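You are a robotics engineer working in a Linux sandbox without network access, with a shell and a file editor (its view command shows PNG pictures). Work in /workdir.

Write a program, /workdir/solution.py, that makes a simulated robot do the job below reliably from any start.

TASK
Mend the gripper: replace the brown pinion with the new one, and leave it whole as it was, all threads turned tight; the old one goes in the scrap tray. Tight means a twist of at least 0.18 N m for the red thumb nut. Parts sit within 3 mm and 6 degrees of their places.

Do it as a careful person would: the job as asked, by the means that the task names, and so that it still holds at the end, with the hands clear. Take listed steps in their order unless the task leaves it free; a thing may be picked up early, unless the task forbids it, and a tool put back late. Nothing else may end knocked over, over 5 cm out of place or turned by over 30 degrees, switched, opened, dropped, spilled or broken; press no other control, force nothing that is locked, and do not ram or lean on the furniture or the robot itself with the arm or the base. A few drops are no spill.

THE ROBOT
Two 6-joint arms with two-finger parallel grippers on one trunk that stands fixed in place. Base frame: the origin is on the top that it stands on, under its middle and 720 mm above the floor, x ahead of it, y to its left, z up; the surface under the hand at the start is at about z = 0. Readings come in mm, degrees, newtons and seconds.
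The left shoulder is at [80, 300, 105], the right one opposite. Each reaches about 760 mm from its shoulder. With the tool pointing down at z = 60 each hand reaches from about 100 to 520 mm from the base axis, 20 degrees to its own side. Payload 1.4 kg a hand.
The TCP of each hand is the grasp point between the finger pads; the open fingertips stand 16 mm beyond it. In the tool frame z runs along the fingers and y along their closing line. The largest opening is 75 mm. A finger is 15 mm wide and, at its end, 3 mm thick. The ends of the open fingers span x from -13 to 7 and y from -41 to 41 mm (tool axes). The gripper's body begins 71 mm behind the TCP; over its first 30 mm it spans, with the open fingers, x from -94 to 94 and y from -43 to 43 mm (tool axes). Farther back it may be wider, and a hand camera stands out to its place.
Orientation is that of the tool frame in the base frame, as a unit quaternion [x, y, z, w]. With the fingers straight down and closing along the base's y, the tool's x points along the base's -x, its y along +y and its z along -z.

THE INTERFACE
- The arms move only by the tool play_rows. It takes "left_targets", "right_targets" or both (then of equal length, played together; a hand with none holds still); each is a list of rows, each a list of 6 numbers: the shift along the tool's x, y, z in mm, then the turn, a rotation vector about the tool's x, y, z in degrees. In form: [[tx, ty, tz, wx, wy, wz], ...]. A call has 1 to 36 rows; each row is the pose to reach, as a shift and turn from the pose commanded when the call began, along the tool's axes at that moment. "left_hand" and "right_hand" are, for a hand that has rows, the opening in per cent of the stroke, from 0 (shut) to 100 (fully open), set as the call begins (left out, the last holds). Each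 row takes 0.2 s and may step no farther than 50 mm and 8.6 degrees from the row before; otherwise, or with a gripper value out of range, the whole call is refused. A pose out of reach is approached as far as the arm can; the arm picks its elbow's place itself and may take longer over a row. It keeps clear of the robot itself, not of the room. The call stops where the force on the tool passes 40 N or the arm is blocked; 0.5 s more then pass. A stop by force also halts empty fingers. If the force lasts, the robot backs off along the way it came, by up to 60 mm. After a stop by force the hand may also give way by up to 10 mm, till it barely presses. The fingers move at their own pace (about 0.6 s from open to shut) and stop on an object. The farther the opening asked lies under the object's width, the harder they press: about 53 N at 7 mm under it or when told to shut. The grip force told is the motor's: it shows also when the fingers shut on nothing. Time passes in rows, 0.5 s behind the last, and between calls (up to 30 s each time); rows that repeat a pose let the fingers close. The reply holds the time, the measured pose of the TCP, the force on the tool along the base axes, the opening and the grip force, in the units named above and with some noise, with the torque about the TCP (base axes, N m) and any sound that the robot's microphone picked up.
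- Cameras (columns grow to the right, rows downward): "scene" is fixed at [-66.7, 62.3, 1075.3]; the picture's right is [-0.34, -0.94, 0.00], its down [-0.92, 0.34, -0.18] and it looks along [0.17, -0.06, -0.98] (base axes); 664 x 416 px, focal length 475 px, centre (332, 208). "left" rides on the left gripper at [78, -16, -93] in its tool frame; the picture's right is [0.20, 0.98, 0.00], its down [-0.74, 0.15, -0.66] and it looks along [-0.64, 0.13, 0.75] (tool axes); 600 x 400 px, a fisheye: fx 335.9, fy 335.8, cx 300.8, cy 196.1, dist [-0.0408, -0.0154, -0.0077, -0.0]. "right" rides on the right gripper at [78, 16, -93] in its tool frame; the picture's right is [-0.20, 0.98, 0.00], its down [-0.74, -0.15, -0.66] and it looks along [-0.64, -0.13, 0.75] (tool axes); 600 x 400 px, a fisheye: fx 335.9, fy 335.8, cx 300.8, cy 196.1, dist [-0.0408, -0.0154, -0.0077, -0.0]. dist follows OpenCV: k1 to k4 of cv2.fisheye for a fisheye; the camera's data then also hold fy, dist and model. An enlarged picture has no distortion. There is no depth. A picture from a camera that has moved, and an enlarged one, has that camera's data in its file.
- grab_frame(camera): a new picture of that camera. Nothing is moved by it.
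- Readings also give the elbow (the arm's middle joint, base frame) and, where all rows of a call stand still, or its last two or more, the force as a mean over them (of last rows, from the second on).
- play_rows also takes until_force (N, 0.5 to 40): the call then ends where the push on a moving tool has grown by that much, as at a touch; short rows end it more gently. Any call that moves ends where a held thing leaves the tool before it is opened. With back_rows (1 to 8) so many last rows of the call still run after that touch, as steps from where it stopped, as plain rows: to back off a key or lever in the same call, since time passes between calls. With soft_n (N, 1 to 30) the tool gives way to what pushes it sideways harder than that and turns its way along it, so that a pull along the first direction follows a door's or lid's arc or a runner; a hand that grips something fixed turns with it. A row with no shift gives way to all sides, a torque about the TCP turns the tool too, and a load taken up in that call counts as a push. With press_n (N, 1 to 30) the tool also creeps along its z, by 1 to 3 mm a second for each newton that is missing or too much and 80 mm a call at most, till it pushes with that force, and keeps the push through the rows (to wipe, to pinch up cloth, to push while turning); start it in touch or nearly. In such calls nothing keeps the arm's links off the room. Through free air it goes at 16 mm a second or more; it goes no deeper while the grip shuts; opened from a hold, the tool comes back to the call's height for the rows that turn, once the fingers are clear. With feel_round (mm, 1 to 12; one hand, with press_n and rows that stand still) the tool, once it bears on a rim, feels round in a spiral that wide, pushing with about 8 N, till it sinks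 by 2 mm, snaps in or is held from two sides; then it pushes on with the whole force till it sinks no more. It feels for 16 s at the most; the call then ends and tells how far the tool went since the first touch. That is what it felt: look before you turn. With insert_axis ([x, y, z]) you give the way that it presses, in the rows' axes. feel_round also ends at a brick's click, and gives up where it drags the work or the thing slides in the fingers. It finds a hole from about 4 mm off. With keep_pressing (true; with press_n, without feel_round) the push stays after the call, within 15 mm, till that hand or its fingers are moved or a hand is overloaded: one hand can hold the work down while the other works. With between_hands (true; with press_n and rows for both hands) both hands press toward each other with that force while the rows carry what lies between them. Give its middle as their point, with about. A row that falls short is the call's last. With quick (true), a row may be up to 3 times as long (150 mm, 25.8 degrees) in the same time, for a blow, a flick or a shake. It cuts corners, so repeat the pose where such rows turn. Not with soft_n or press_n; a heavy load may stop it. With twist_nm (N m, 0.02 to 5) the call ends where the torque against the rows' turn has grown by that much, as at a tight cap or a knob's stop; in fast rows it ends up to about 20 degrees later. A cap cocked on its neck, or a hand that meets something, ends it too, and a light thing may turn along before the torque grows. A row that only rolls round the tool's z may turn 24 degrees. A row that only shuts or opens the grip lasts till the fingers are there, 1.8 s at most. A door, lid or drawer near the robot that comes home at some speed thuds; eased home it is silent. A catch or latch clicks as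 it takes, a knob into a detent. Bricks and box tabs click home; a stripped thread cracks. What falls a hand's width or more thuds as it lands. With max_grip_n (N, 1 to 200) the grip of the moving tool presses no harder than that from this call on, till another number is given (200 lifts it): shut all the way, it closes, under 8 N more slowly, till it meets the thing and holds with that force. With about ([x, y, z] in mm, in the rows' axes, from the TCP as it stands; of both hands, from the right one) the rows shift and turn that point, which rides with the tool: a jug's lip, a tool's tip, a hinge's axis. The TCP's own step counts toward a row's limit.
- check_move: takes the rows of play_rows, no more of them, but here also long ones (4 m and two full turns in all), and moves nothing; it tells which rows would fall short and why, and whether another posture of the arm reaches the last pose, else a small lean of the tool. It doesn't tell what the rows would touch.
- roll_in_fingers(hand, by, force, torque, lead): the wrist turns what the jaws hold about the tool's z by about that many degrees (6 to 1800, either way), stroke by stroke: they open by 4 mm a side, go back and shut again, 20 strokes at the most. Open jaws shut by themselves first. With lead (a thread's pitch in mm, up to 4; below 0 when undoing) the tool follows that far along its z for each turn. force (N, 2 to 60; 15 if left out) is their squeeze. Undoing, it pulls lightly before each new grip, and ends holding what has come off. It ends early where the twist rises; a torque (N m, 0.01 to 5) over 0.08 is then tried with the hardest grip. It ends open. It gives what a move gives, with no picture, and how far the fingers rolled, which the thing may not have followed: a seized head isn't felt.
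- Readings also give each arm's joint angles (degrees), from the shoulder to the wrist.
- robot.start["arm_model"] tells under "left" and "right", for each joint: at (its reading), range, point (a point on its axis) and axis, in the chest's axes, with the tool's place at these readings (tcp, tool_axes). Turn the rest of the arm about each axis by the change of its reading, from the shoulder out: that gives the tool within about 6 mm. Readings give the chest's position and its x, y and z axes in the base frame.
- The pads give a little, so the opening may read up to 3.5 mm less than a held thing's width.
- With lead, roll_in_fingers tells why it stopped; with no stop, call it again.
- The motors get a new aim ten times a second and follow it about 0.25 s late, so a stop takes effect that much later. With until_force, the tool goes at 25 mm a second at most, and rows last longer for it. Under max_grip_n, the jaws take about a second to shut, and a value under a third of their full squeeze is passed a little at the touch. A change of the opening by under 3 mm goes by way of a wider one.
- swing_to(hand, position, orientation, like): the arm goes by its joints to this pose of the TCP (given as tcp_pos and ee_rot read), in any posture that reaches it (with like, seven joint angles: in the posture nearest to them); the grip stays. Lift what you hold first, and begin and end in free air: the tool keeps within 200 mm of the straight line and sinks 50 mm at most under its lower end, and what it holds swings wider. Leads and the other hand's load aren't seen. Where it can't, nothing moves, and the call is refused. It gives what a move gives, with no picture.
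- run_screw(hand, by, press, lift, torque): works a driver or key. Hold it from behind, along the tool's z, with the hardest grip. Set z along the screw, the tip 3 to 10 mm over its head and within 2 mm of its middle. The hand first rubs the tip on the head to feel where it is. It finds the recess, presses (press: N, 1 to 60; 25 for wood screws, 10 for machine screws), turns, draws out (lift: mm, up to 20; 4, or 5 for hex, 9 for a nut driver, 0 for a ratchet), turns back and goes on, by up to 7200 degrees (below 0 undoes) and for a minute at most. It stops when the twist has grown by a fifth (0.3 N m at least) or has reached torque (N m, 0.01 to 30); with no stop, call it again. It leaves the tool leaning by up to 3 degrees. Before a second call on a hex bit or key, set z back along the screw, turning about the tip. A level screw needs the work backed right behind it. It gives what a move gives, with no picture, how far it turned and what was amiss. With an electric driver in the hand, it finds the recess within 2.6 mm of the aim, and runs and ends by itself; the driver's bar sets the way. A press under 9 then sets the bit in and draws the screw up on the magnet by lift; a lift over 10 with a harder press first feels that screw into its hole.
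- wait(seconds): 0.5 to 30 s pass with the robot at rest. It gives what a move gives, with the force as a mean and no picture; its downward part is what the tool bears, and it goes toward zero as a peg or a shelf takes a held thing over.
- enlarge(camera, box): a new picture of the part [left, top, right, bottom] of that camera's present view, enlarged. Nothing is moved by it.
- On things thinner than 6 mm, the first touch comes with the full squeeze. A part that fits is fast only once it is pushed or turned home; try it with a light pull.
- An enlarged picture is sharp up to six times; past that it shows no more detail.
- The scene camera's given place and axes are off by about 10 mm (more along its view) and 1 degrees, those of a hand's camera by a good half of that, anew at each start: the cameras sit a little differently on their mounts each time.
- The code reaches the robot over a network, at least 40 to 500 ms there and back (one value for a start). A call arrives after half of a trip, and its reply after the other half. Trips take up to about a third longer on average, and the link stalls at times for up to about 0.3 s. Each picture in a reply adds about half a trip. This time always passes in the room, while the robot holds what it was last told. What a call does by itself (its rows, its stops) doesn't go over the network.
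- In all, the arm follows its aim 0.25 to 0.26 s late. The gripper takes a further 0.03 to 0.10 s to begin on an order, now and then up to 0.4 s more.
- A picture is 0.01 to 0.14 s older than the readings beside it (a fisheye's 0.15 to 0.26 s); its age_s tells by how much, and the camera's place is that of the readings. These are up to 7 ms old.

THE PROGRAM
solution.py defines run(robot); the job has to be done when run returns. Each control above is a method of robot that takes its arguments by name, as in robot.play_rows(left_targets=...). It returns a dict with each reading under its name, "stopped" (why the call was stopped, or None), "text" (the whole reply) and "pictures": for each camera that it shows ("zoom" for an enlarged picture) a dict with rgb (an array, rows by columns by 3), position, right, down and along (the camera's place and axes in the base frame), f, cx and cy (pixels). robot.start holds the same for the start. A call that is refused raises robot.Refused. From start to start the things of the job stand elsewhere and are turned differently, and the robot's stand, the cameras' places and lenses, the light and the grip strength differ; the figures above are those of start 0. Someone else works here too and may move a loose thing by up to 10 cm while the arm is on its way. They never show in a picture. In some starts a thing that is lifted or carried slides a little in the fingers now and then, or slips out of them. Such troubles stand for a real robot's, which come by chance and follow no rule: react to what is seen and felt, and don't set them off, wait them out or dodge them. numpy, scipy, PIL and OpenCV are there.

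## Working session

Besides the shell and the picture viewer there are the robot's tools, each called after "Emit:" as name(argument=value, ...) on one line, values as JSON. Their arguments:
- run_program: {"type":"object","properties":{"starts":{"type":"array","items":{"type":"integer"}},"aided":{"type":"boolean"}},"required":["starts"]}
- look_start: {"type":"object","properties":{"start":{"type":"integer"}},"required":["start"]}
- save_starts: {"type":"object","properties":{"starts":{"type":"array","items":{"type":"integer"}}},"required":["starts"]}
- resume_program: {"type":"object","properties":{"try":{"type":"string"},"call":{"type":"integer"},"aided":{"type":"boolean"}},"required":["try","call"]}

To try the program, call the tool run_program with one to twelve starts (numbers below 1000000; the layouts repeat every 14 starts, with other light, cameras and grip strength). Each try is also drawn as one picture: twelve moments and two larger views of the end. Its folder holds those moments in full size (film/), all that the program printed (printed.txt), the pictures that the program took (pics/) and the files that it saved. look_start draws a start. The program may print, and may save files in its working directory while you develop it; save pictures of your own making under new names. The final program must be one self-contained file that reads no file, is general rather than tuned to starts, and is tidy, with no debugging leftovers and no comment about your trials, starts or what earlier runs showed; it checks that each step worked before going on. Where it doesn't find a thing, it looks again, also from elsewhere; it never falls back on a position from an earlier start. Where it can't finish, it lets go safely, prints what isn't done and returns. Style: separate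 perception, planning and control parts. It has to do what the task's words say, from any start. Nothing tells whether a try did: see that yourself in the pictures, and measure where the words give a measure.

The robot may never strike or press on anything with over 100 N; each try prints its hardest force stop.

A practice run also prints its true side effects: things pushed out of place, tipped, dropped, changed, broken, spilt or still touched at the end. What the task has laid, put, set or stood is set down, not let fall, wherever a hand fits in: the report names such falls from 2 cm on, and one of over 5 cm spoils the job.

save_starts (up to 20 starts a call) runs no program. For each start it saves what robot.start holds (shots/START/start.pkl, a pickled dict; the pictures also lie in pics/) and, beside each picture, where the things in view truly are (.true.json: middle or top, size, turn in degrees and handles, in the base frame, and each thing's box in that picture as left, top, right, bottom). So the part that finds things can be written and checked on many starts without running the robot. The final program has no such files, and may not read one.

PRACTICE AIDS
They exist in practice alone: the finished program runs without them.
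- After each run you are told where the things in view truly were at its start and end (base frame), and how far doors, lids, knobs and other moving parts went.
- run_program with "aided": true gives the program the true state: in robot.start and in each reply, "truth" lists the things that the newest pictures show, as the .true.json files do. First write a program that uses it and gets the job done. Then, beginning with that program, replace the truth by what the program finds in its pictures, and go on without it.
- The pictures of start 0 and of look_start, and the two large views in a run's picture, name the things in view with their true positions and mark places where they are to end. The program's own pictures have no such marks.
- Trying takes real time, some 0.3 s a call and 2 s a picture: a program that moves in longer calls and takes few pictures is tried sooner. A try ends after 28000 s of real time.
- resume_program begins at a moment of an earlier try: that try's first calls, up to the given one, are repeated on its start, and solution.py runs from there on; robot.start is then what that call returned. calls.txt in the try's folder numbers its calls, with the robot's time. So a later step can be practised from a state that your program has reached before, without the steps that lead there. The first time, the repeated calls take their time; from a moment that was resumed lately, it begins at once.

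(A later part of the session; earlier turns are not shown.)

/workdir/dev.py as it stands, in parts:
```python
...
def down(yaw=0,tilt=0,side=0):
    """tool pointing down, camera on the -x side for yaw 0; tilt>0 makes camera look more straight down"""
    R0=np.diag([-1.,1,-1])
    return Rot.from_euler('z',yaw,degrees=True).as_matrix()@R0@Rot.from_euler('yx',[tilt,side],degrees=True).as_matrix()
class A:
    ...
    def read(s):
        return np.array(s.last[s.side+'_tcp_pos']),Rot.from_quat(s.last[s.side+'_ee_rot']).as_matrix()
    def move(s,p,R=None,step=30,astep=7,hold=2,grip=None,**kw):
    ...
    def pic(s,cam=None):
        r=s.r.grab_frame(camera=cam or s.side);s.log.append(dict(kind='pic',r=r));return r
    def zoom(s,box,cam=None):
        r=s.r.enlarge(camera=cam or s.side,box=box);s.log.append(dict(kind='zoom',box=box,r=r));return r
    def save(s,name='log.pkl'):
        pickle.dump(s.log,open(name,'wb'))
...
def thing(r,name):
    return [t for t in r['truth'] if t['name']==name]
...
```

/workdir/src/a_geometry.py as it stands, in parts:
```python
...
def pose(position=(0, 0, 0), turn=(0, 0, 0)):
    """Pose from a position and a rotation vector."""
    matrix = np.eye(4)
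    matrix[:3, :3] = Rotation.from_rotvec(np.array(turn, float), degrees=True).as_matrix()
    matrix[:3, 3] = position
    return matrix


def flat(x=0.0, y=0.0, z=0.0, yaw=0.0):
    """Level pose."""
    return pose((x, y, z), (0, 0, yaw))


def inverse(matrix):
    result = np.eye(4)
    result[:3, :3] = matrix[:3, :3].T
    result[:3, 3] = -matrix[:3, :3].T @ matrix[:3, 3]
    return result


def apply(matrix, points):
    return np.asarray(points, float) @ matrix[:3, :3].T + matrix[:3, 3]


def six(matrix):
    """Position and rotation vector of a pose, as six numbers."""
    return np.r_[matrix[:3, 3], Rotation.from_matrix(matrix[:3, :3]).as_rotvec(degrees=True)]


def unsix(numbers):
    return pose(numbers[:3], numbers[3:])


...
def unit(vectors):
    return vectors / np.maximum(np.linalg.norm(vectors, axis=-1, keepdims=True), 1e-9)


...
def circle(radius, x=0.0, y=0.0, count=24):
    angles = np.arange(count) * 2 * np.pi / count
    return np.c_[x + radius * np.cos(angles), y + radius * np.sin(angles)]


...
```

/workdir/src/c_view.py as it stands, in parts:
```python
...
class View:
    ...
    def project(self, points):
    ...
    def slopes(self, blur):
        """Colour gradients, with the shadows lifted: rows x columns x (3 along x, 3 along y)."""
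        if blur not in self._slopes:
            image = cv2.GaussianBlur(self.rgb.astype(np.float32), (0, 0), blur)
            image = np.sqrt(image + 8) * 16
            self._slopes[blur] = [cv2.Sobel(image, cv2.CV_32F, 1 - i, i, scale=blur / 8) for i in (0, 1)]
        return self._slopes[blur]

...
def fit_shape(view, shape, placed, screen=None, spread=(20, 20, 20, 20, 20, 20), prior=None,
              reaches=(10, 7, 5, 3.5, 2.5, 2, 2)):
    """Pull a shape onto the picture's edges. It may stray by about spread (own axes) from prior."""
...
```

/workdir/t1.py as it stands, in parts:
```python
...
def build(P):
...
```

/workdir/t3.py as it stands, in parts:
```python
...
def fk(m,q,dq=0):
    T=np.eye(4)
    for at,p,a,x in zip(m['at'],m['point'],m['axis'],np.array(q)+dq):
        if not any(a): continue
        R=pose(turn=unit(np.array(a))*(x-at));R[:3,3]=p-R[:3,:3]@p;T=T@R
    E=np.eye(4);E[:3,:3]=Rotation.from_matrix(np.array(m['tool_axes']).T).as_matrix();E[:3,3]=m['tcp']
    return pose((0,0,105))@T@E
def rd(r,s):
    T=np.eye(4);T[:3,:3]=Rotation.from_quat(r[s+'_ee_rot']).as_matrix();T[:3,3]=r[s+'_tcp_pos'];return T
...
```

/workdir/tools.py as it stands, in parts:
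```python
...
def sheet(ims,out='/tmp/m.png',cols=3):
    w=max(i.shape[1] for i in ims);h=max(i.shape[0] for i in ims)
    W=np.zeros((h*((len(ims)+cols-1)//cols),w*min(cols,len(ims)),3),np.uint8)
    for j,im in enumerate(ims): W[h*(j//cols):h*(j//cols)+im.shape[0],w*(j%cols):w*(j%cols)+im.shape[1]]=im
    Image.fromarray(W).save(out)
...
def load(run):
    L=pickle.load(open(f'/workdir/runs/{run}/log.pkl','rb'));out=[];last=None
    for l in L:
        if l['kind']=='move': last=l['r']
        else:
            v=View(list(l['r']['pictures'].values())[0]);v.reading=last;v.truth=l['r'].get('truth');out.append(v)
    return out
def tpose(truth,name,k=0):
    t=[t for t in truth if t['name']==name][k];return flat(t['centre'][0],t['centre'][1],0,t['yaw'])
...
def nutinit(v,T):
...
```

View /tmp/m.png

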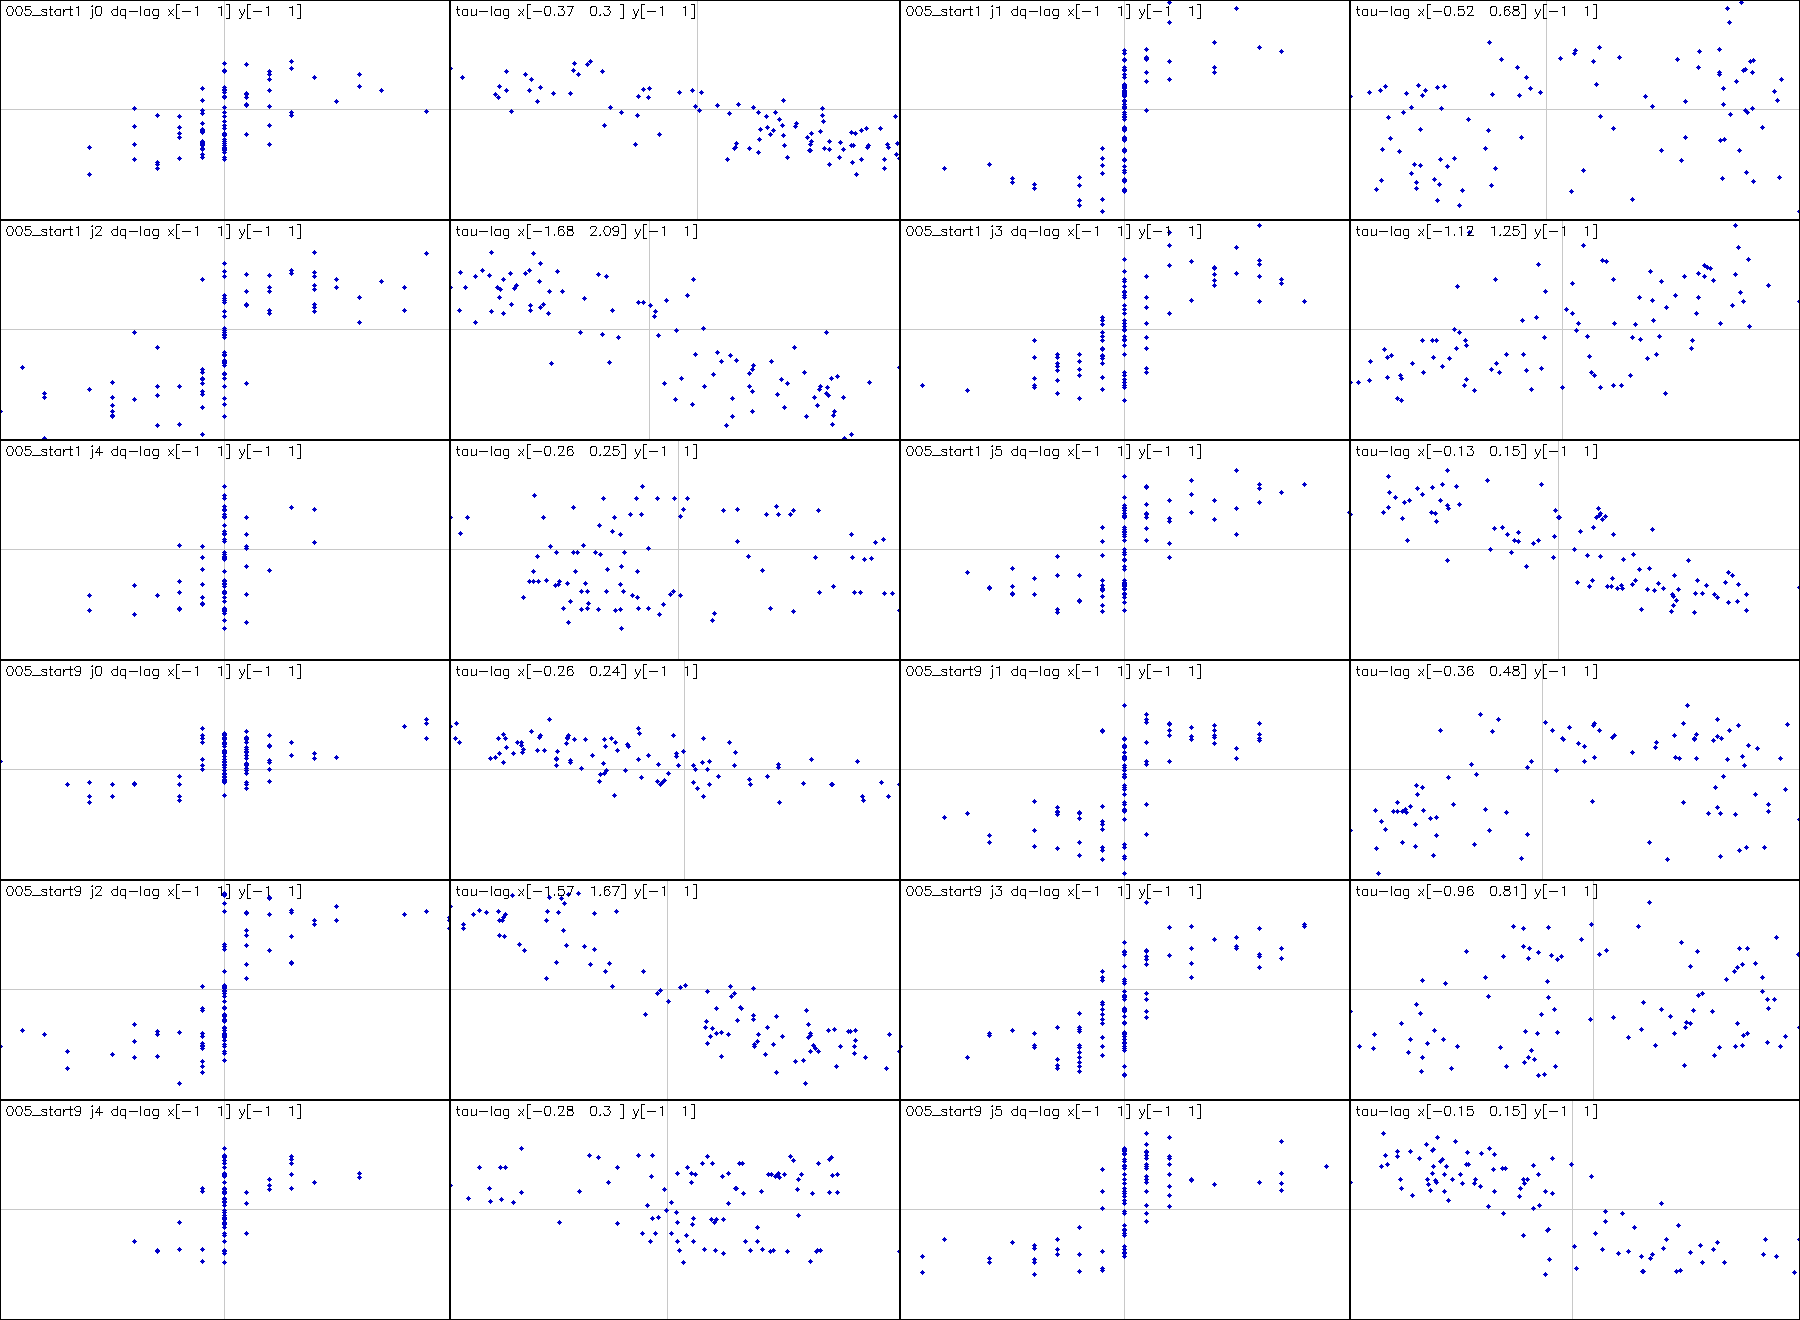

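```bash
cd /workdir; head -18 runs/005_start4/printed.txt | cut -c1-170 | tail -10; python3 - <<'EOF'
import pickle
L=[l for l in pickle.load(open('runs/005_start4/log.pkl','rb')) if l['kind']=='move']
for i in range(8,18): print(i,[x for x in L[i]['r']['text'].split('\n') if not x.startswith(('left','chest','right_','right joints'))])
EOF
python3 - <<'EOF'
import re
s=open('/workdir/src/c_view.py').read()
old=s[s.index('        """Colour gradients'):s.index('        return self._slopes[blur]')]
new='''        """Colour gradients along x and y, raised where the picture is dark."""
        if blur not in self._slopes:
            image = cv2.GaussianBlur(self.rgb.astype(np.float32), (0, 0), blur)
            gain = blur / np.sqrt(cv2.blur(image.mean(2), (25, 25)) + 8)[..., None]
            self._slopes[blur] = [cv2.Sobel(image, cv2.CV_32F, 1 - i, i) * gain for i in (0, 1)]
'''
open('/workdir/src/c_view.py','w').write(s.replace(old,new))
EOF
cat > t5.py <<'EOF'
from t3 import *
exec(open('t1.py').read().split("P=dict")[0].split("V=load('004_start4')")[1])
P=dict(cx=69.04,cy=29.09,cr=5.35,cz0=46.13,sx=41.15,sy=10.23,rx=37.69,ry0=17.99,ry1=21.93,rz=61.69,n0=11.41,n1=12.88,ph=0.07,nz0=74.66,nz=84.94,nh=3.24,ns=7.27,bx=70.05,by=31.79,bz0=23.01,bz1=44.51,nx=58)
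S=build(P)['a'];out={}
for run,s in (('005_start4','right'),('005_start1','left'),('005_start9','right')):
    V=load(run)[:16];D=[]
    for v in V:
        B=tpose(v.truth,'gripper body');T=nutinit(v,inverse(v.given)@B)
        F=fit_shape(v,S,T,reaches=(20,14,10,7,5,3.5,2.5,2,2))
        print(run,round(F.score,2),six(inverse(B)@v.given@F.placed),np.sqrt(np.diag(np.linalg.inv(F.information+1e-6*np.eye(6)))))
        D.append(dict(q=v.reading[s+'_joint angles'],T=F.placed,score=F.score,B=B,given=v.given,info=F.information,tcp=rd(v.reading,s)))
    out[run]=(pickle.load(open(f'runs/{run}/start.pkl','rb'))['arm_model'][s],D)
pickle.dump(out,open('/tmp/cal.pkl','wb'))
EOF
python3 t5.py
```

```text
cmd [ 217. -350.  125.] err [-4.2  0.1 -1. ] [0.2 0.9 0.8] F [-2.0, 1.2, -2.5] w 75.1 stop None J [-9.7, -16.0, 0.0, 118.6, 78.2, 89.9, -32.8]
cmd [ 178.9 -337.9  130. ] err [0.4 0.5 1.2] [0.1 0.1 0.3] F [2.1, -1.3, 2.3] w 75.1 stop None J [-17.6, -37.1, 0.0, 127.2, 75.0, 89.8, -0.2]
cmd [ 197.9 -343.9  130. ] err [-1.   0.4 -2.7] [ 0.6 -0.1  0.2] F [-1.7, -1.0, -2.0] w 75.1 stop None J [-3.1, -24.0, 0.0, 123.2, 76.5, 105.8, 12.7]
cmd [ 197.9 -343.9  130. ] err [-0.7 -0.7 -1.8] [-0.5  0.4 -0.3] F [0.4, 2.4, -1.4] w 75.1 stop None J [-32.4, -23.6, 0.0, 122.7, 76.8, 74.2, -13.0]
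cmd [ 197.1 -280.7  140. ] err [-0.8  0.2 -2.4] [ 0.3 -0.1  0.2] F [-2.4, -0.6, -3.3] w 75.1 stop None J [4.6, -27.6, 0.0, 121.6, 78.5, 92.7, 22.0]
cmd [ 160.7 -395.   140. ] err [-3.6  0.5 -2.2] [ 0.1  0.8 -0.1] F [-1.1, 1.7, -1.8] w 75.1 stop None J [-40.3, -27.3, 0.0, 121.4, 79.2, 87.4, -22.3]
cmd [ 159.8 -331.8  200. ] err [  1.7 -17.  -19.3] [1.1 1.9 0.1] F [-2.2, -1.3, -3.1] w 75.1 stop None J [-25.9, -34.2, 0.0, 114.2, 87.3, 87.7, -8.0]
cmd [ 245.6 -359.1  130. ] err [ -5.5 -14.1 -19.6] [1.1 1.9 0.4] F [-3.0, -0.3, -1.8] w 75.1 stop None J [-21.7, -9.9, 0.0, 116.5, 70.6, 89.4, -4.4]
cmd [ 217. -350.  125.] err [  3.1 -16.6 -17.4] [0.5 1.1 0.2] F [2.4, -1.5, 0.6] w 75.1 stop None J [-21.7, -10.7, 0.0, 118.5, 73.5, 89.9, -4.2]
cmd [ 217.3 -350.3  126.4] err [  2.3 -16.4 -18.7] [0.7 1.3 0.2] F [2.3, -1.6, 1.0] w 75.1 stop None J [-21.7, -10.7, 0.0, 118.5, 73.6, 89.9, -4.2]
8 ['time: 24.5']
9 ['time: 27.7']
10 ['time: 30.1']
11 ['time: 32.9']
12 ['time: 35.3']
13 ['time: 38.0']
14 ['time: 40.1', 'right hand out of reach, approached as far as the arm can: row 3 (row 3: joint 4 at its end (1 is at the shoulder); short by 23.0 mm and 2.0 degrees)']
15 ['time: 42.7']
16 ['time: 45.0']
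17 ['time: 47.5']
005_start4 0.82 [ 0.39  4.63  0.26 -0.33 -1.23  0.02] [0.15 0.11 0.12 0.1  0.16 0.08]
005_start4 0.77 [ 4.16  5.19 -0.31 -0.39 -1.24 -0.06] [0.14 0.11 0.14 0.11 0.13 0.06]
005_start4 0.76 [ 8.78  3.37 -0.47 -0.43 -1.27 -0.18] [0.09 0.08 0.1  0.08 0.07 0.03]
005_start4 0.79 [ 3.78  5.59 -0.44 -0.3  -1.25  0.28] [0.15 0.11 0.14 0.11 0.13 0.06]
005_start4 0.82 [-0.12  4.05 -0.05 -0.43 -1.23  0.29] [0.14 0.11 0.11 0.1  0.16 0.08]
005_start4 0.79 [-1.96  0.53  0.92 -0.54 -1.49  0.29] [0.15 0.1  0.14 0.11 0.13 0.06]
005_start4 0.76 [-0.48 -3.55  1.34 -0.64 -1.96  0.27] [0.13 0.09 0.11 0.09 0.08 0.03]
005_start4 0.82 [-1.39  0.79  0.72 -0.49 -1.5  -0.11] [0.15 0.11 0.14 0.1  0.13 0.06]
005_start4 0.76 [ 0.56  4.14  1.44 -0.38 -1.27 -0.23] [0.14 0.16 0.11 0.12 0.16 0.15]
005_start4 0.76 [-0.34  5.87  1.29  0.02 -1.28  0.14] [0.15 0.16 0.12 0.13 0.18 0.14]
005_start4 0.81 [ 0.44  2.58  1.04 -0.63 -1.15 -0.05] [0.14 0.14 0.12 0.13 0.14 0.1 ]
005_start4 0.8 [-1.23  6.6   2.11  0.11 -0.88  0.24] [0.14 0.16 0.13 0.12 0.14 0.12]
005_start4 0.76 [ 0.93  1.68 -0.2  -0.83 -1.34 -0.17] [0.12 0.17 0.14 0.14 0.1  0.08]
005_start4 0.8 [ 1.43  3.15  0.68 -0.54 -1.36 -0.02] [0.16 0.15 0.14 0.12 0.16 0.12]
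005_start4 0.85 [-0.59  4.09  0.16 -0.51 -1.22  0.2 ] [0.15 0.1  0.11 0.1  0.16 0.06]
005_start4 0.84 [-0.08  2.89  0.23 -0.59 -1.37  0.19] [0.14 0.11 0.11 0.1  0.15 0.07]
005_start1 0.53 [-1.37 -1.54 -1.64 -0.11  1.83  0.3 ] [0.17 0.11 0.17 0.12 0.15 0.06]
005_start1 0.85 [ 0.66 -9.82  2.48 -3.65  1.46  0.05] [0.14 0.1  0.11 0.1  0.15 0.07]
005_start1 0.83 [ -1.97 -14.92   2.59  -3.37   1.84   0.1 ] [0.14 0.1  0.12 0.1  0.14 0.06]
005_start1 0.85 [ -0.66 -11.03   2.25  -3.64   1.53   0.49] [0.14 0.1  0.12 0.1  0.15 0.07]
005_start1 0.52 [-2.76 -2.44 -1.98  0.12  2.21  0.62] [0.16 0.1  0.2  0.11 0.16 0.05]
005_start1 0.68 [-3.96 -4.17 -0.8  -3.92  0.48  0.43] [0.11 0.09 0.11 0.09 0.09 0.03]
005_start1 0.19 [ 43.54 -58.8   -3.32   0.97   1.58  85.66] [0.37 0.31 0.44 0.28 0.2  0.12]
005_start1 0.69 [-3.33 -3.2  -1.01 -3.95  0.45  0.03] [0.09 0.09 0.1  0.09 0.08 0.03]
005_start1 0.77 [-0.98 -5.73 -2.42 -3.61  0.81  0.93] [0.1  0.11 0.11 0.09 0.07 0.04]
005_start1 0.3 [ 0.85 -8.12 -4.27 -8.32  0.55 -0.89] [0.12 0.21 0.18 0.2  0.12 0.08]
005_start1 0.79 [-4.68 -4.86  0.13 -3.56  1.9   0.54] [0.09 0.09 0.11 0.09 0.07 0.04]
005_start1 0.76 [ 2.65 -7.05 -4.78 -3.89 -0.1   0.77] [0.13 0.19 0.16 0.16 0.12 0.1 ]
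005_start1 0.68 [-5.45 -5.63  3.15 -3.19  1.93  0.67] [0.16 0.09 0.17 0.1  0.08 0.04]
005_start1 0.79 [ -3.75 -11.26  -2.43  -3.61   0.86   1.27] [0.12 0.09 0.13 0.08 0.07 0.04]
005_start1 0.46 [-6.19  1.04 -7.3   2.05  0.71  0.61] [0.26 0.17 0.2  0.19 0.2  0.06]
005_start1 0.75 [-0.6  -6.45  1.27 -3.98  0.99  0.4 ] [0.11 0.08 0.11 0.08 0.09 0.04]
005_start9 0.8 [-5.33 -9.59 11.26  0.27 -1.03 -0.97] [0.13 0.09 0.09 0.09 0.14 0.06]
005_start9 0.71 [-9.48 -4.11 10.76  0.15 -1.53 -1.06] [0.12 0.08 0.11 0.08 0.11 0.05]
005_start9 0.64 [-8.92  1.68 10.82 -0.47 -1.68 -1.3 ] [0.15 0.11 0.13 0.11 0.11 0.04]
005_start9 0.74 [-10.14  -3.54  10.78   0.2   -1.58  -0.65] [0.12 0.08 0.11 0.08 0.11 0.05]
005_start9 0.81 [-6.5  -9.48 11.03  0.27 -0.99 -0.6 ] [0.12 0.09 0.1  0.09 0.14 0.06]
005_start9 0.76 [  0.18 -12.17  11.14  -0.19  -0.69  -0.64] [0.13 0.09 0.12 0.09 0.12 0.05]
005_start9 0.64 [  7.28 -10.43  11.06  -1.01  -0.92  -0.68] [0.15 0.08 0.12 0.08 0.09 0.03]
005_start9 0.82 [  1.7  -11.73  11.19  -0.15  -0.69  -1.02] [0.12 0.09 0.11 0.09 0.11 0.05]
005_start9 0.24 [ -7.33 -24.34  10.62  -5.23  -0.46   0.51] [0.28 0.24 0.19 0.19 0.3  0.28]
005_start9 0.77 [ -6.77 -10.03   8.11   0.41  -1.27  -0.38] [0.12 0.13 0.09 0.11 0.14 0.09]
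005_start9 0.78 [ -4.64 -11.29  10.82  -0.04  -0.69  -1.11] [0.12 0.12 0.11 0.11 0.14 0.08]
005_start9 0.77 [ -4.28 -10.26  10.48   0.36  -1.22  -0.53] [0.13 0.14 0.12 0.11 0.13 0.1 ]
005_start9 0.75 [ -6.49 -10.41   9.92   0.1   -0.86  -1.07] [0.13 0.15 0.13 0.12 0.11 0.08]
005_start9 0.82 [ -5.56 -12.05   7.76   0.21  -0.89  -0.76] [0.14 0.13 0.12 0.1  0.15 0.1 ]
005_start9 0.82 [ -6.21 -10.08  10.17   0.12  -1.02  -0.74] [0.13 0.07 0.1  0.08 0.14 0.04]
005_start9 0.83 [ -5.93 -10.35  11.17   0.14  -1.03  -0.82] [0.12 0.08 0.09 0.08 0.13 0.05]
```

```bash
cd /workdir; cat > t6.py <<'EOF'
from t3 import *
J=[0,1,3,4,5,6]
out=pickle.load(open('/tmp/cal.pkl','rb'))
def frames(m,q):
    T=np.eye(4);P=[];A=[]
    for at,p,a,x in zip(m['at'],m['point'],m['axis'],q):
        if not any(a): continue
        P.append(apply(T,p));A.append(T[:3,:3]@a)
        R=pose(turn=unit(np.array(a))*(x-at));R[:3,3]=p-R[:3,:3]@p;T=T@R
    return np.array(P),np.array(A)
def grav(m,q):
    P,A=frames(m,q);tcp=fk(m,q)[:3,3]-[0,0,105]
    ms=[(1,(P[1]+P[2])/2,1.4),(2,(P[2]+P[3])/2,1.0),(3,P[4],.45),(4,P[5],.4),(5,(P[5]+tcp)/2,.7)]
    return np.array([sum(np.cross((c-P[j])/1000,[0,0,-9.8*w])@A[j] for k,c,w in ms if k>=j) for j in range(6)])
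for run,(m,D) in out.items():
    prev=None
    for d in D:
        q=np.array(d['q']);d['s']=np.zeros(6) if prev is None else np.clip((q-prev)[J]/.5,-1,1);prev=q;d['g']=grav(m,q)
    D=[d for d in D if d['score']>.6]
    X0=inverse(D[0]['tcp'])@D[0]['given']
    for name,use in (('off+he',[]),('+back',['b']),('+flex',['f']),('+back+flex',['b','f']),('+base',['b','f','w'])):
        def res(x,raw=False):
            r=[]
            for d in D:
                dq=np.zeros(7);dq[J]=x[:6]+('b' in use)*x[15:21]*d['s']+('f' in use)*x[21:27]*d['g']
                tcp=d['given']@inverse(X0)
                T=unsix(x[27:33]*('w' in use))@fk(m,d['q'],dq)@inverse(fk(m,d['q']))@tcp@unsix(x[6:12])@X0@d['T']
                r.append(six(inverse(d['B']@flat(x[12],x[13],0,x[14])@flat(z=55))@T@flat(z=55)))
            r=np.array(r)
            if raw:return r
            return np.r_[(r/[.25,.25,.25,.1,.1,.08]).ravel(),x/np.r_[[3]*6,[5,5,5,.6,.6,.6],[.3,.3,.3],[.3]*6,[.3]*6,[3]*3,[1]*3]]
        R=least_squares(res,np.zeros(33));x=R.x
        print(run,name,'rms',res(x,1).std(0),'cost %.0f'%R.cost)
        if name in('off+he','+back+flex'):print('    off',x[:6],'he',x[6:12],'B',x[12:15],'\n    back',x[15:21],'flex',x[21:27],'g',D[0]['g'])
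EOF
python3 t6.py
```

```text
005_start4 off+he rms [0.33 0.35 0.18 0.14 0.14 0.17] cost 106
    off [-0.88 -0.58  0.16 -0.14 -1.56 -0.13] he [ 5.62 -3.46  0.96  0.39 -0.06 -0.02] B [-0.15 -0.34 -0.6 ] 
    back [0. 0. 0. 0. 0. 0.] flex [0. 0. 0. 0. 0. 0.] g [ 0.    3.1   5.08  0.01  0.   -0.  ]
005_start4 +back rms [0.23 0.34 0.2  0.13 0.13 0.07] cost 66
005_start4 +flex rms [0.29 0.29 0.18 0.13 0.14 0.17] cost 97
005_start4 +back+flex rms [0.19 0.25 0.21 0.12 0.13 0.07] cost 54
    off [-0.86 -0.58  0.76 -0.5  -1.56 -0.17] he [ 5.51 -3.37 -0.43  0.39 -0.07  0.06] B [-0.18 -0.24 -0.63] 
    back [-0.14  0.02 -0.02 -0.03  0.02 -0.01] flex [-0.   -0.   -0.06  0.32  0.2  -0.02] g [ 0.    3.1   5.08  0.01  0.   -0.  ]
005_start4 +base rms [0.17 0.22 0.18 0.09 0.08 0.06] cost 34
005_start1 off+he rms [0.63 0.51 0.74 0.1  0.11 0.16] cost 183
    off [-0.9  -0.9   1.37 -1.9  -3.45 -0.7 ] he [-0.24  8.08 -2.81  0.18 -0.24  0.01] B [-1.85  1.71  0.39] 
    back [0. 0. 0. 0. 0. 0.] flex [0. 0. 0. 0. 0. 0.] g [ 0.    5.93  5.11  0.04 -0.08 -0.  ]
005_start1 +back rms [0.57 0.38 0.71 0.13 0.09 0.04] cost 144
005_start1 +flex rms [0.59 0.52 0.2  0.12 0.11 0.16] cost 115
005_start1 +back+flex rms [0.51 0.39 0.21 0.14 0.1  0.04] cost 79
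    off [-0.88 -2.26  3.34 -2.16 -3.44 -0.78] he [-0.65  8.07 -2.82  0.19 -0.09 -0.02] B [-0.97  0.94  0.34] 
    back [-0.14 -0.03 -0.03 -0.03 -0.14 -0.04] flex [-0.    0.17 -0.29  0.72  0.36  0.  ] g [ 0.    5.93  5.11  0.04 -0.08 -0.  ]
005_start1 +base rms [0.09 0.13 0.11 0.08 0.07 0.04] cost 15
005_start9 off+he rms [0.52 0.45 0.43 0.22 0.14 0.23] cost 228
    off [-1.37 -0.47  0.92 -1.25 -1.09 -0.91] he [-8.25 -6.98  8.14  0.11  0.85  0.04] B [-0.46  0.56 -1.26] 
    back [0. 0. 0. 0. 0. 0.] flex [0. 0. 0. 0. 0. 0.] g [ 0.    3.65  5.07 -0.   -0.    0.  ]
005_start9 +back rms [0.45 0.44 0.42 0.22 0.13 0.12] cost 167
005_start9 +flex rms [0.51 0.4  0.41 0.23 0.13 0.23] cost 219
005_start9 +back+flex rms [0.43 0.31 0.41 0.22 0.11 0.11] cost 148
    off [-1.41 -0.5   0.66 -1.46 -1.14 -1.04] he [-8.33 -6.83  7.45  0.14  0.84  0.06] B [-0.47  0.76 -1.22] 
    back [-0.2  -0.01  0.01 -0.09 -0.03  0.  ] flex [ 0.    0.03  0.07  0.47  0.42 -0.04] g [ 0.    3.65  5.07 -0.   -0.    0.  ]
005_start9 +base rms [0.2  0.16 0.14 0.1  0.1  0.09] cost 41
```

```bash
cd /workdir; sed -i "s/if name in('off+he','+back+flex'):print(\(.*\),'g',D\[0\]\['g'\])/if name in('+base',):print(\1,'base',x[27:33]);HE[run]=unsix(x[6:12])@X0/; s/^for run,(m,D) in out.items():/HE={}\nfor run,(m,D) in out.items():/" t6.py; echo "pickle.dump(HE,open('/tmp/he.pkl','wb'))" >> t6.py; python3 t6.py | grep -A2 '+base'
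cat > t7.py <<'EOF'
from t3 import *
HE=pickle.load(open('/tmp/he.pkl','rb'));ims=[]
for run,s in (('005_start4','right'),('005_start1','left'),('005_start9','right')):
    v=load(run)[16];X=HE[run];im=np.clip(255*(v.rgb/255.)**.6,0,255).astype(np.uint8).copy()
    for p in [(x,y,16) for x in(-13,7) for y in(-41,-37.5,37.5,41)]+[(0,-37.5,0),(0,37.5,0)]:
        u=v.project(apply(inverse(X),p));cv2.circle(im,tuple(np.round(u).astype(int)),2,(255,0,0),-1)
    ims.append(im)
sheet(ims)
EOF
python3 t7.py
```

```text
005_start4 +base rms [0.17 0.22 0.18 0.09 0.08 0.06] cost 34
    off [-0.3  -0.01  0.12 -0.31 -1.36 -0.12] he [ 5.57 -3.17  0.3   0.45 -0.1   0.04] B [-0.01 -0.01 -0.04] 
    back [-0.15  0.   -0.03 -0.03 -0.02 -0.02] flex [ 0.    0.02  0.03  0.28  0.53 -0.  ] base [ 0.55 -1.68 -0.64  0.06 -0.66  0.09]
--
005_start1 +base rms [0.09 0.13 0.11 0.08 0.07 0.04] cost 15
    off [ 0.38 -0.1  -0.88 -1.38 -3.57 -0.78] he [-0.05  8.06 -0.6   0.21 -0.09 -0.06] B [0.   0.04 0.14] 
    back [-0.16 -0.03 -0.04 -0.03 -0.03 -0.05] flex [-0.    0.03  0.1   0.14  0.31  0.02] base [-1.2   3.66 -1.97  0.16 -0.04  1.05]
--
005_start9 +base rms [0.2  0.16 0.14 0.1  0.1  0.09] cost 41
    off [ 0.46 -0.17 -0.8  -1.06 -0.38 -0.73] he [-8.23 -6.29  8.62  0.24  0.84  0.04] B [-0.01  0.02 -0.01] 
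    back [-0.19 -0.02 -0.03 -0.05 -0.04 -0.02] flex [ 0.    0.02  0.22  0.15  0.3  -0.  ] base [-0.94  1.7  -0.04  0.32 -0.89 -0.3 ]
```

View /tmp/m.png

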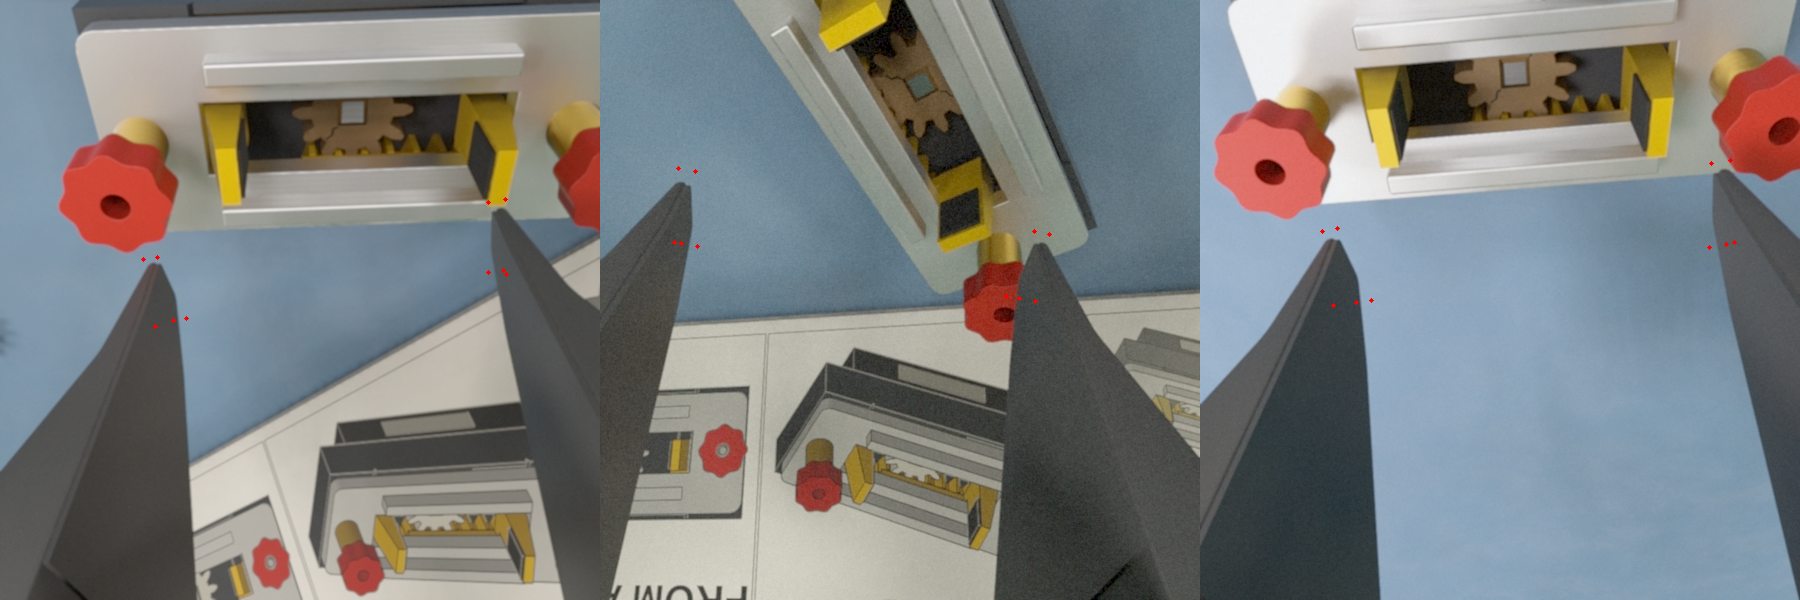

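```bash
cd /workdir
cat > solution.py <<'EOF'
import sys,os
sys.path.insert(0,'/workdir')
from dev import *
def run(robot):
    b=thing(robot.start,'gripper body')[0]; c=np.array(b['centre'])
    side='right' if c[1]<0 else 'left'
    a=A(robot,side);sg=1 if side=='left' else -1
    a.move([a.p[0]-30,a.p[1],150],down(0))
    a.move([230,sg*500,130],down(sg*60)) if c[0]>200 else a.move([260,-200,130],down(20))
    a.move([150,sg*510,60],down(sg*70)) if c[0]>200 else a.move([230,-150,60],down(60))
    for g in (100,65,35,0):
        a.move(a.p,grip=g,hold=4); a.zoom([130,110,470,330]);a.pic()
    if side=='right' and c[0]>200:
        s=robot.start['pictures']['scene']
        for yaw,g in((-55,100),(-10,100),(35,100),(35,0),(-100,100)):
            a.move([150,-510,60],down(yaw),grip=g,hold=4)
            for dz in (25,):
                P=np.array([s['right'],s['down'],s['along']])@(a.read()[0]+[0,0,dz]-s['position']);u=P[:2]/P[2]*s['f']+[s['cx'],s['cy']]
                a.zoom([int(u[0]-60),int(u[1]-45),int(u[0]+60),int(u[1]+45)],'scene')
        a.zoom([int(u[0]-150),int(u[1]-200),int(u[0]+150),int(u[1]+45)],'scene')
    a.save()
EOF
```

```text
(no output)
```

Emit:
run_program(starts=[4,1,9], aided=true)

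```text
start 4: the program ran to its end; ended at 39 s after 26 calls; force stops 0; side effects: none; picture: runs/006_start4/film.png
truly, at the start (base frame, mm): gripper body middle [217.0, -350.0, 31.0], turned -118.0 degrees; new pinion middle [235.0, -560.0, 5.0], turned -5.0 degrees; yellow jaw middle [233.0, -345.0, 52.0], turned -118.0 degrees; yellow jaw middle [202.0, -356.0, 52.0], turned 62.0 degrees; slotted cover middle [217.0, -350.0, 53.0], turned -118.0 degrees; red thumb nut middle [245.0, -299.0, 69.0], turned -118.0 degrees; red thumb nut middle [190.0, -401.0, 69.0], turned -118.0 degrees; brown pinion middle [217.0, -350.0, 33.0], turned -118.0 degrees; leaflet middle [451.0, -411.0, 133.0], turned -80.0 degrees; scrap tray middle [115.0, 76.0, 14.0], turned -83.0 degrees
truly, at the end (base frame, mm): gripper body middle [217.0, -350.0, 31.0], turned -118.0 degrees; new pinion middle [235.0, -560.0, 5.0], turned -5.0 degrees; yellow jaw middle [233.0, -345.0, 52.0], turned -118.0 degrees; yellow jaw middle [202.0, -356.0, 52.0], turned 62.0 degrees; slotted cover middle [217.0, -350.0, 53.0], turned -118.0 degrees; red thumb nut middle [245.0, -299.0, 69.0], turned -118.0 degrees; red thumb nut middle [190.0, -401.0, 69.0], turned -118.0 degrees; leaflet middle [451.0, -411.0, 133.0], turned -80.0 degrees; scrap tray middle [115.0, 76.0, 14.0], turned -83.0 degrees

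start 1: the program ran to its end; ended at 18 s after 15 calls; force stops 0; side effects: none; picture: runs/006_start1/film.png
truly, at the start (base frame, mm): gripper body middle [301.0, 204.0, 31.0], turned -161.0 degrees; new pinion middle [205.0, 67.0, 5.0], turned -46.0 degrees; yellow jaw middle [316.0, 198.0, 52.0], turned -161.0 degrees; yellow jaw middle [285.0, 210.0, 52.0], turned 19.0 degrees; slotted cover middle [301.0, 204.0, 53.0], turned -161.0 degrees; red thumb nut middle [355.0, 224.0, 69.0], turned -161.0 degrees; red thumb nut middle [246.0, 185.0, 69.0], turned -161.0 degrees; brown pinion middle [301.0, 204.0, 33.0], turned -161.0 degrees; grip scrap top [193.0, 362.0, 4.0], turned -91.0 degrees; leaflet middle [523.0, 154.0, 133.0], turned -91.0 degrees; scrap tray middle [193.0, 362.0, 14.0], turned -91.0 degrees
truly, at the end (base frame, mm): gripper body middle [301.0, 204.0, 31.0], turned -161.0 degrees; new pinion middle [205.0, 67.0, 5.0], turned -46.0 degrees; yellow jaw middle [285.0, 210.0, 52.0], turned 19.0 degrees; slotted cover middle [301.0, 204.0, 53.0], turned -161.0 degrees; red thumb nut middle [246.0, 185.0, 69.0], turned -161.0 degrees; scrap tray middle [193.0, 362.0, 14.0], turned -91.0 degrees

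start 9: the program ran to its end; ended at 14 s after 15 calls; force stops 0; side effects: none; picture: runs/006_start9/film.png
truly, at the start (base frame, mm): gripper body middle [122.0, -476.0, 31.0], turned -167.0 degrees; new pinion middle [147.0, -311.0, 5.0], turned 115.0 degrees; yellow jaw middle [137.0, -484.0, 52.0], turned -167.0 degrees; yellow jaw middle [108.0, -468.0, 52.0], turned 13.0 degrees; slotted cover middle [122.0, -476.0, 53.0], turned -167.0 degrees; red thumb nut middle [179.0, -464.0, 69.0], turned -167.0 degrees; red thumb nut middle [66.0, -489.0, 69.0], turned -167.0 degrees; brown pinion middle [122.0, -476.0, 33.0], turned -167.0 degrees; leaflet middle [419.0, -292.0, 133.0], turned -83.0 degrees; scrap tray middle [69.0, -160.0, 14.0], turned 150.0 degrees
truly, at the end (base frame, mm): gripper body middle [122.0, -476.0, 31.0], turned -167.0 degrees; new pinion middle [147.0, -311.0, 5.0], turned 115.0 degrees; yellow jaw middle [137.0, -484.0, 52.0], turned -167.0 degrees; yellow jaw middle [108.0, -468.0, 52.0], turned 13.0 degrees; slotted cover middle [122.0, -476.0, 53.0], turned -167.0 degrees; red thumb nut middle [179.0, -464.0, 69.0], turned -167.0 degrees; red thumb nut middle [66.0, -489.0, 69.0], turned -167.0 degrees; grip scrap top [69.0, -160.0, 4.0], turned 150.0 degrees; scrap tray middle [69.0, -160.0, 14.0], turned 150.0 degrees; leaflet middle [419.0, -292.0, 133.0], turned -83.0 degrees
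```

```bash
cd /workdir; python3 - <<'EOF'
from tools import *
V=load('006_start4')
g=lambda v:np.clip(255*(v.rgb/255.)**.55,0,255).astype(np.uint8)
sheet([g(v) for v in V[8:]]+[g(V[0]),g(V[4]),g(V[6])],cols=3)
EOF
```

```text
(no output)
```

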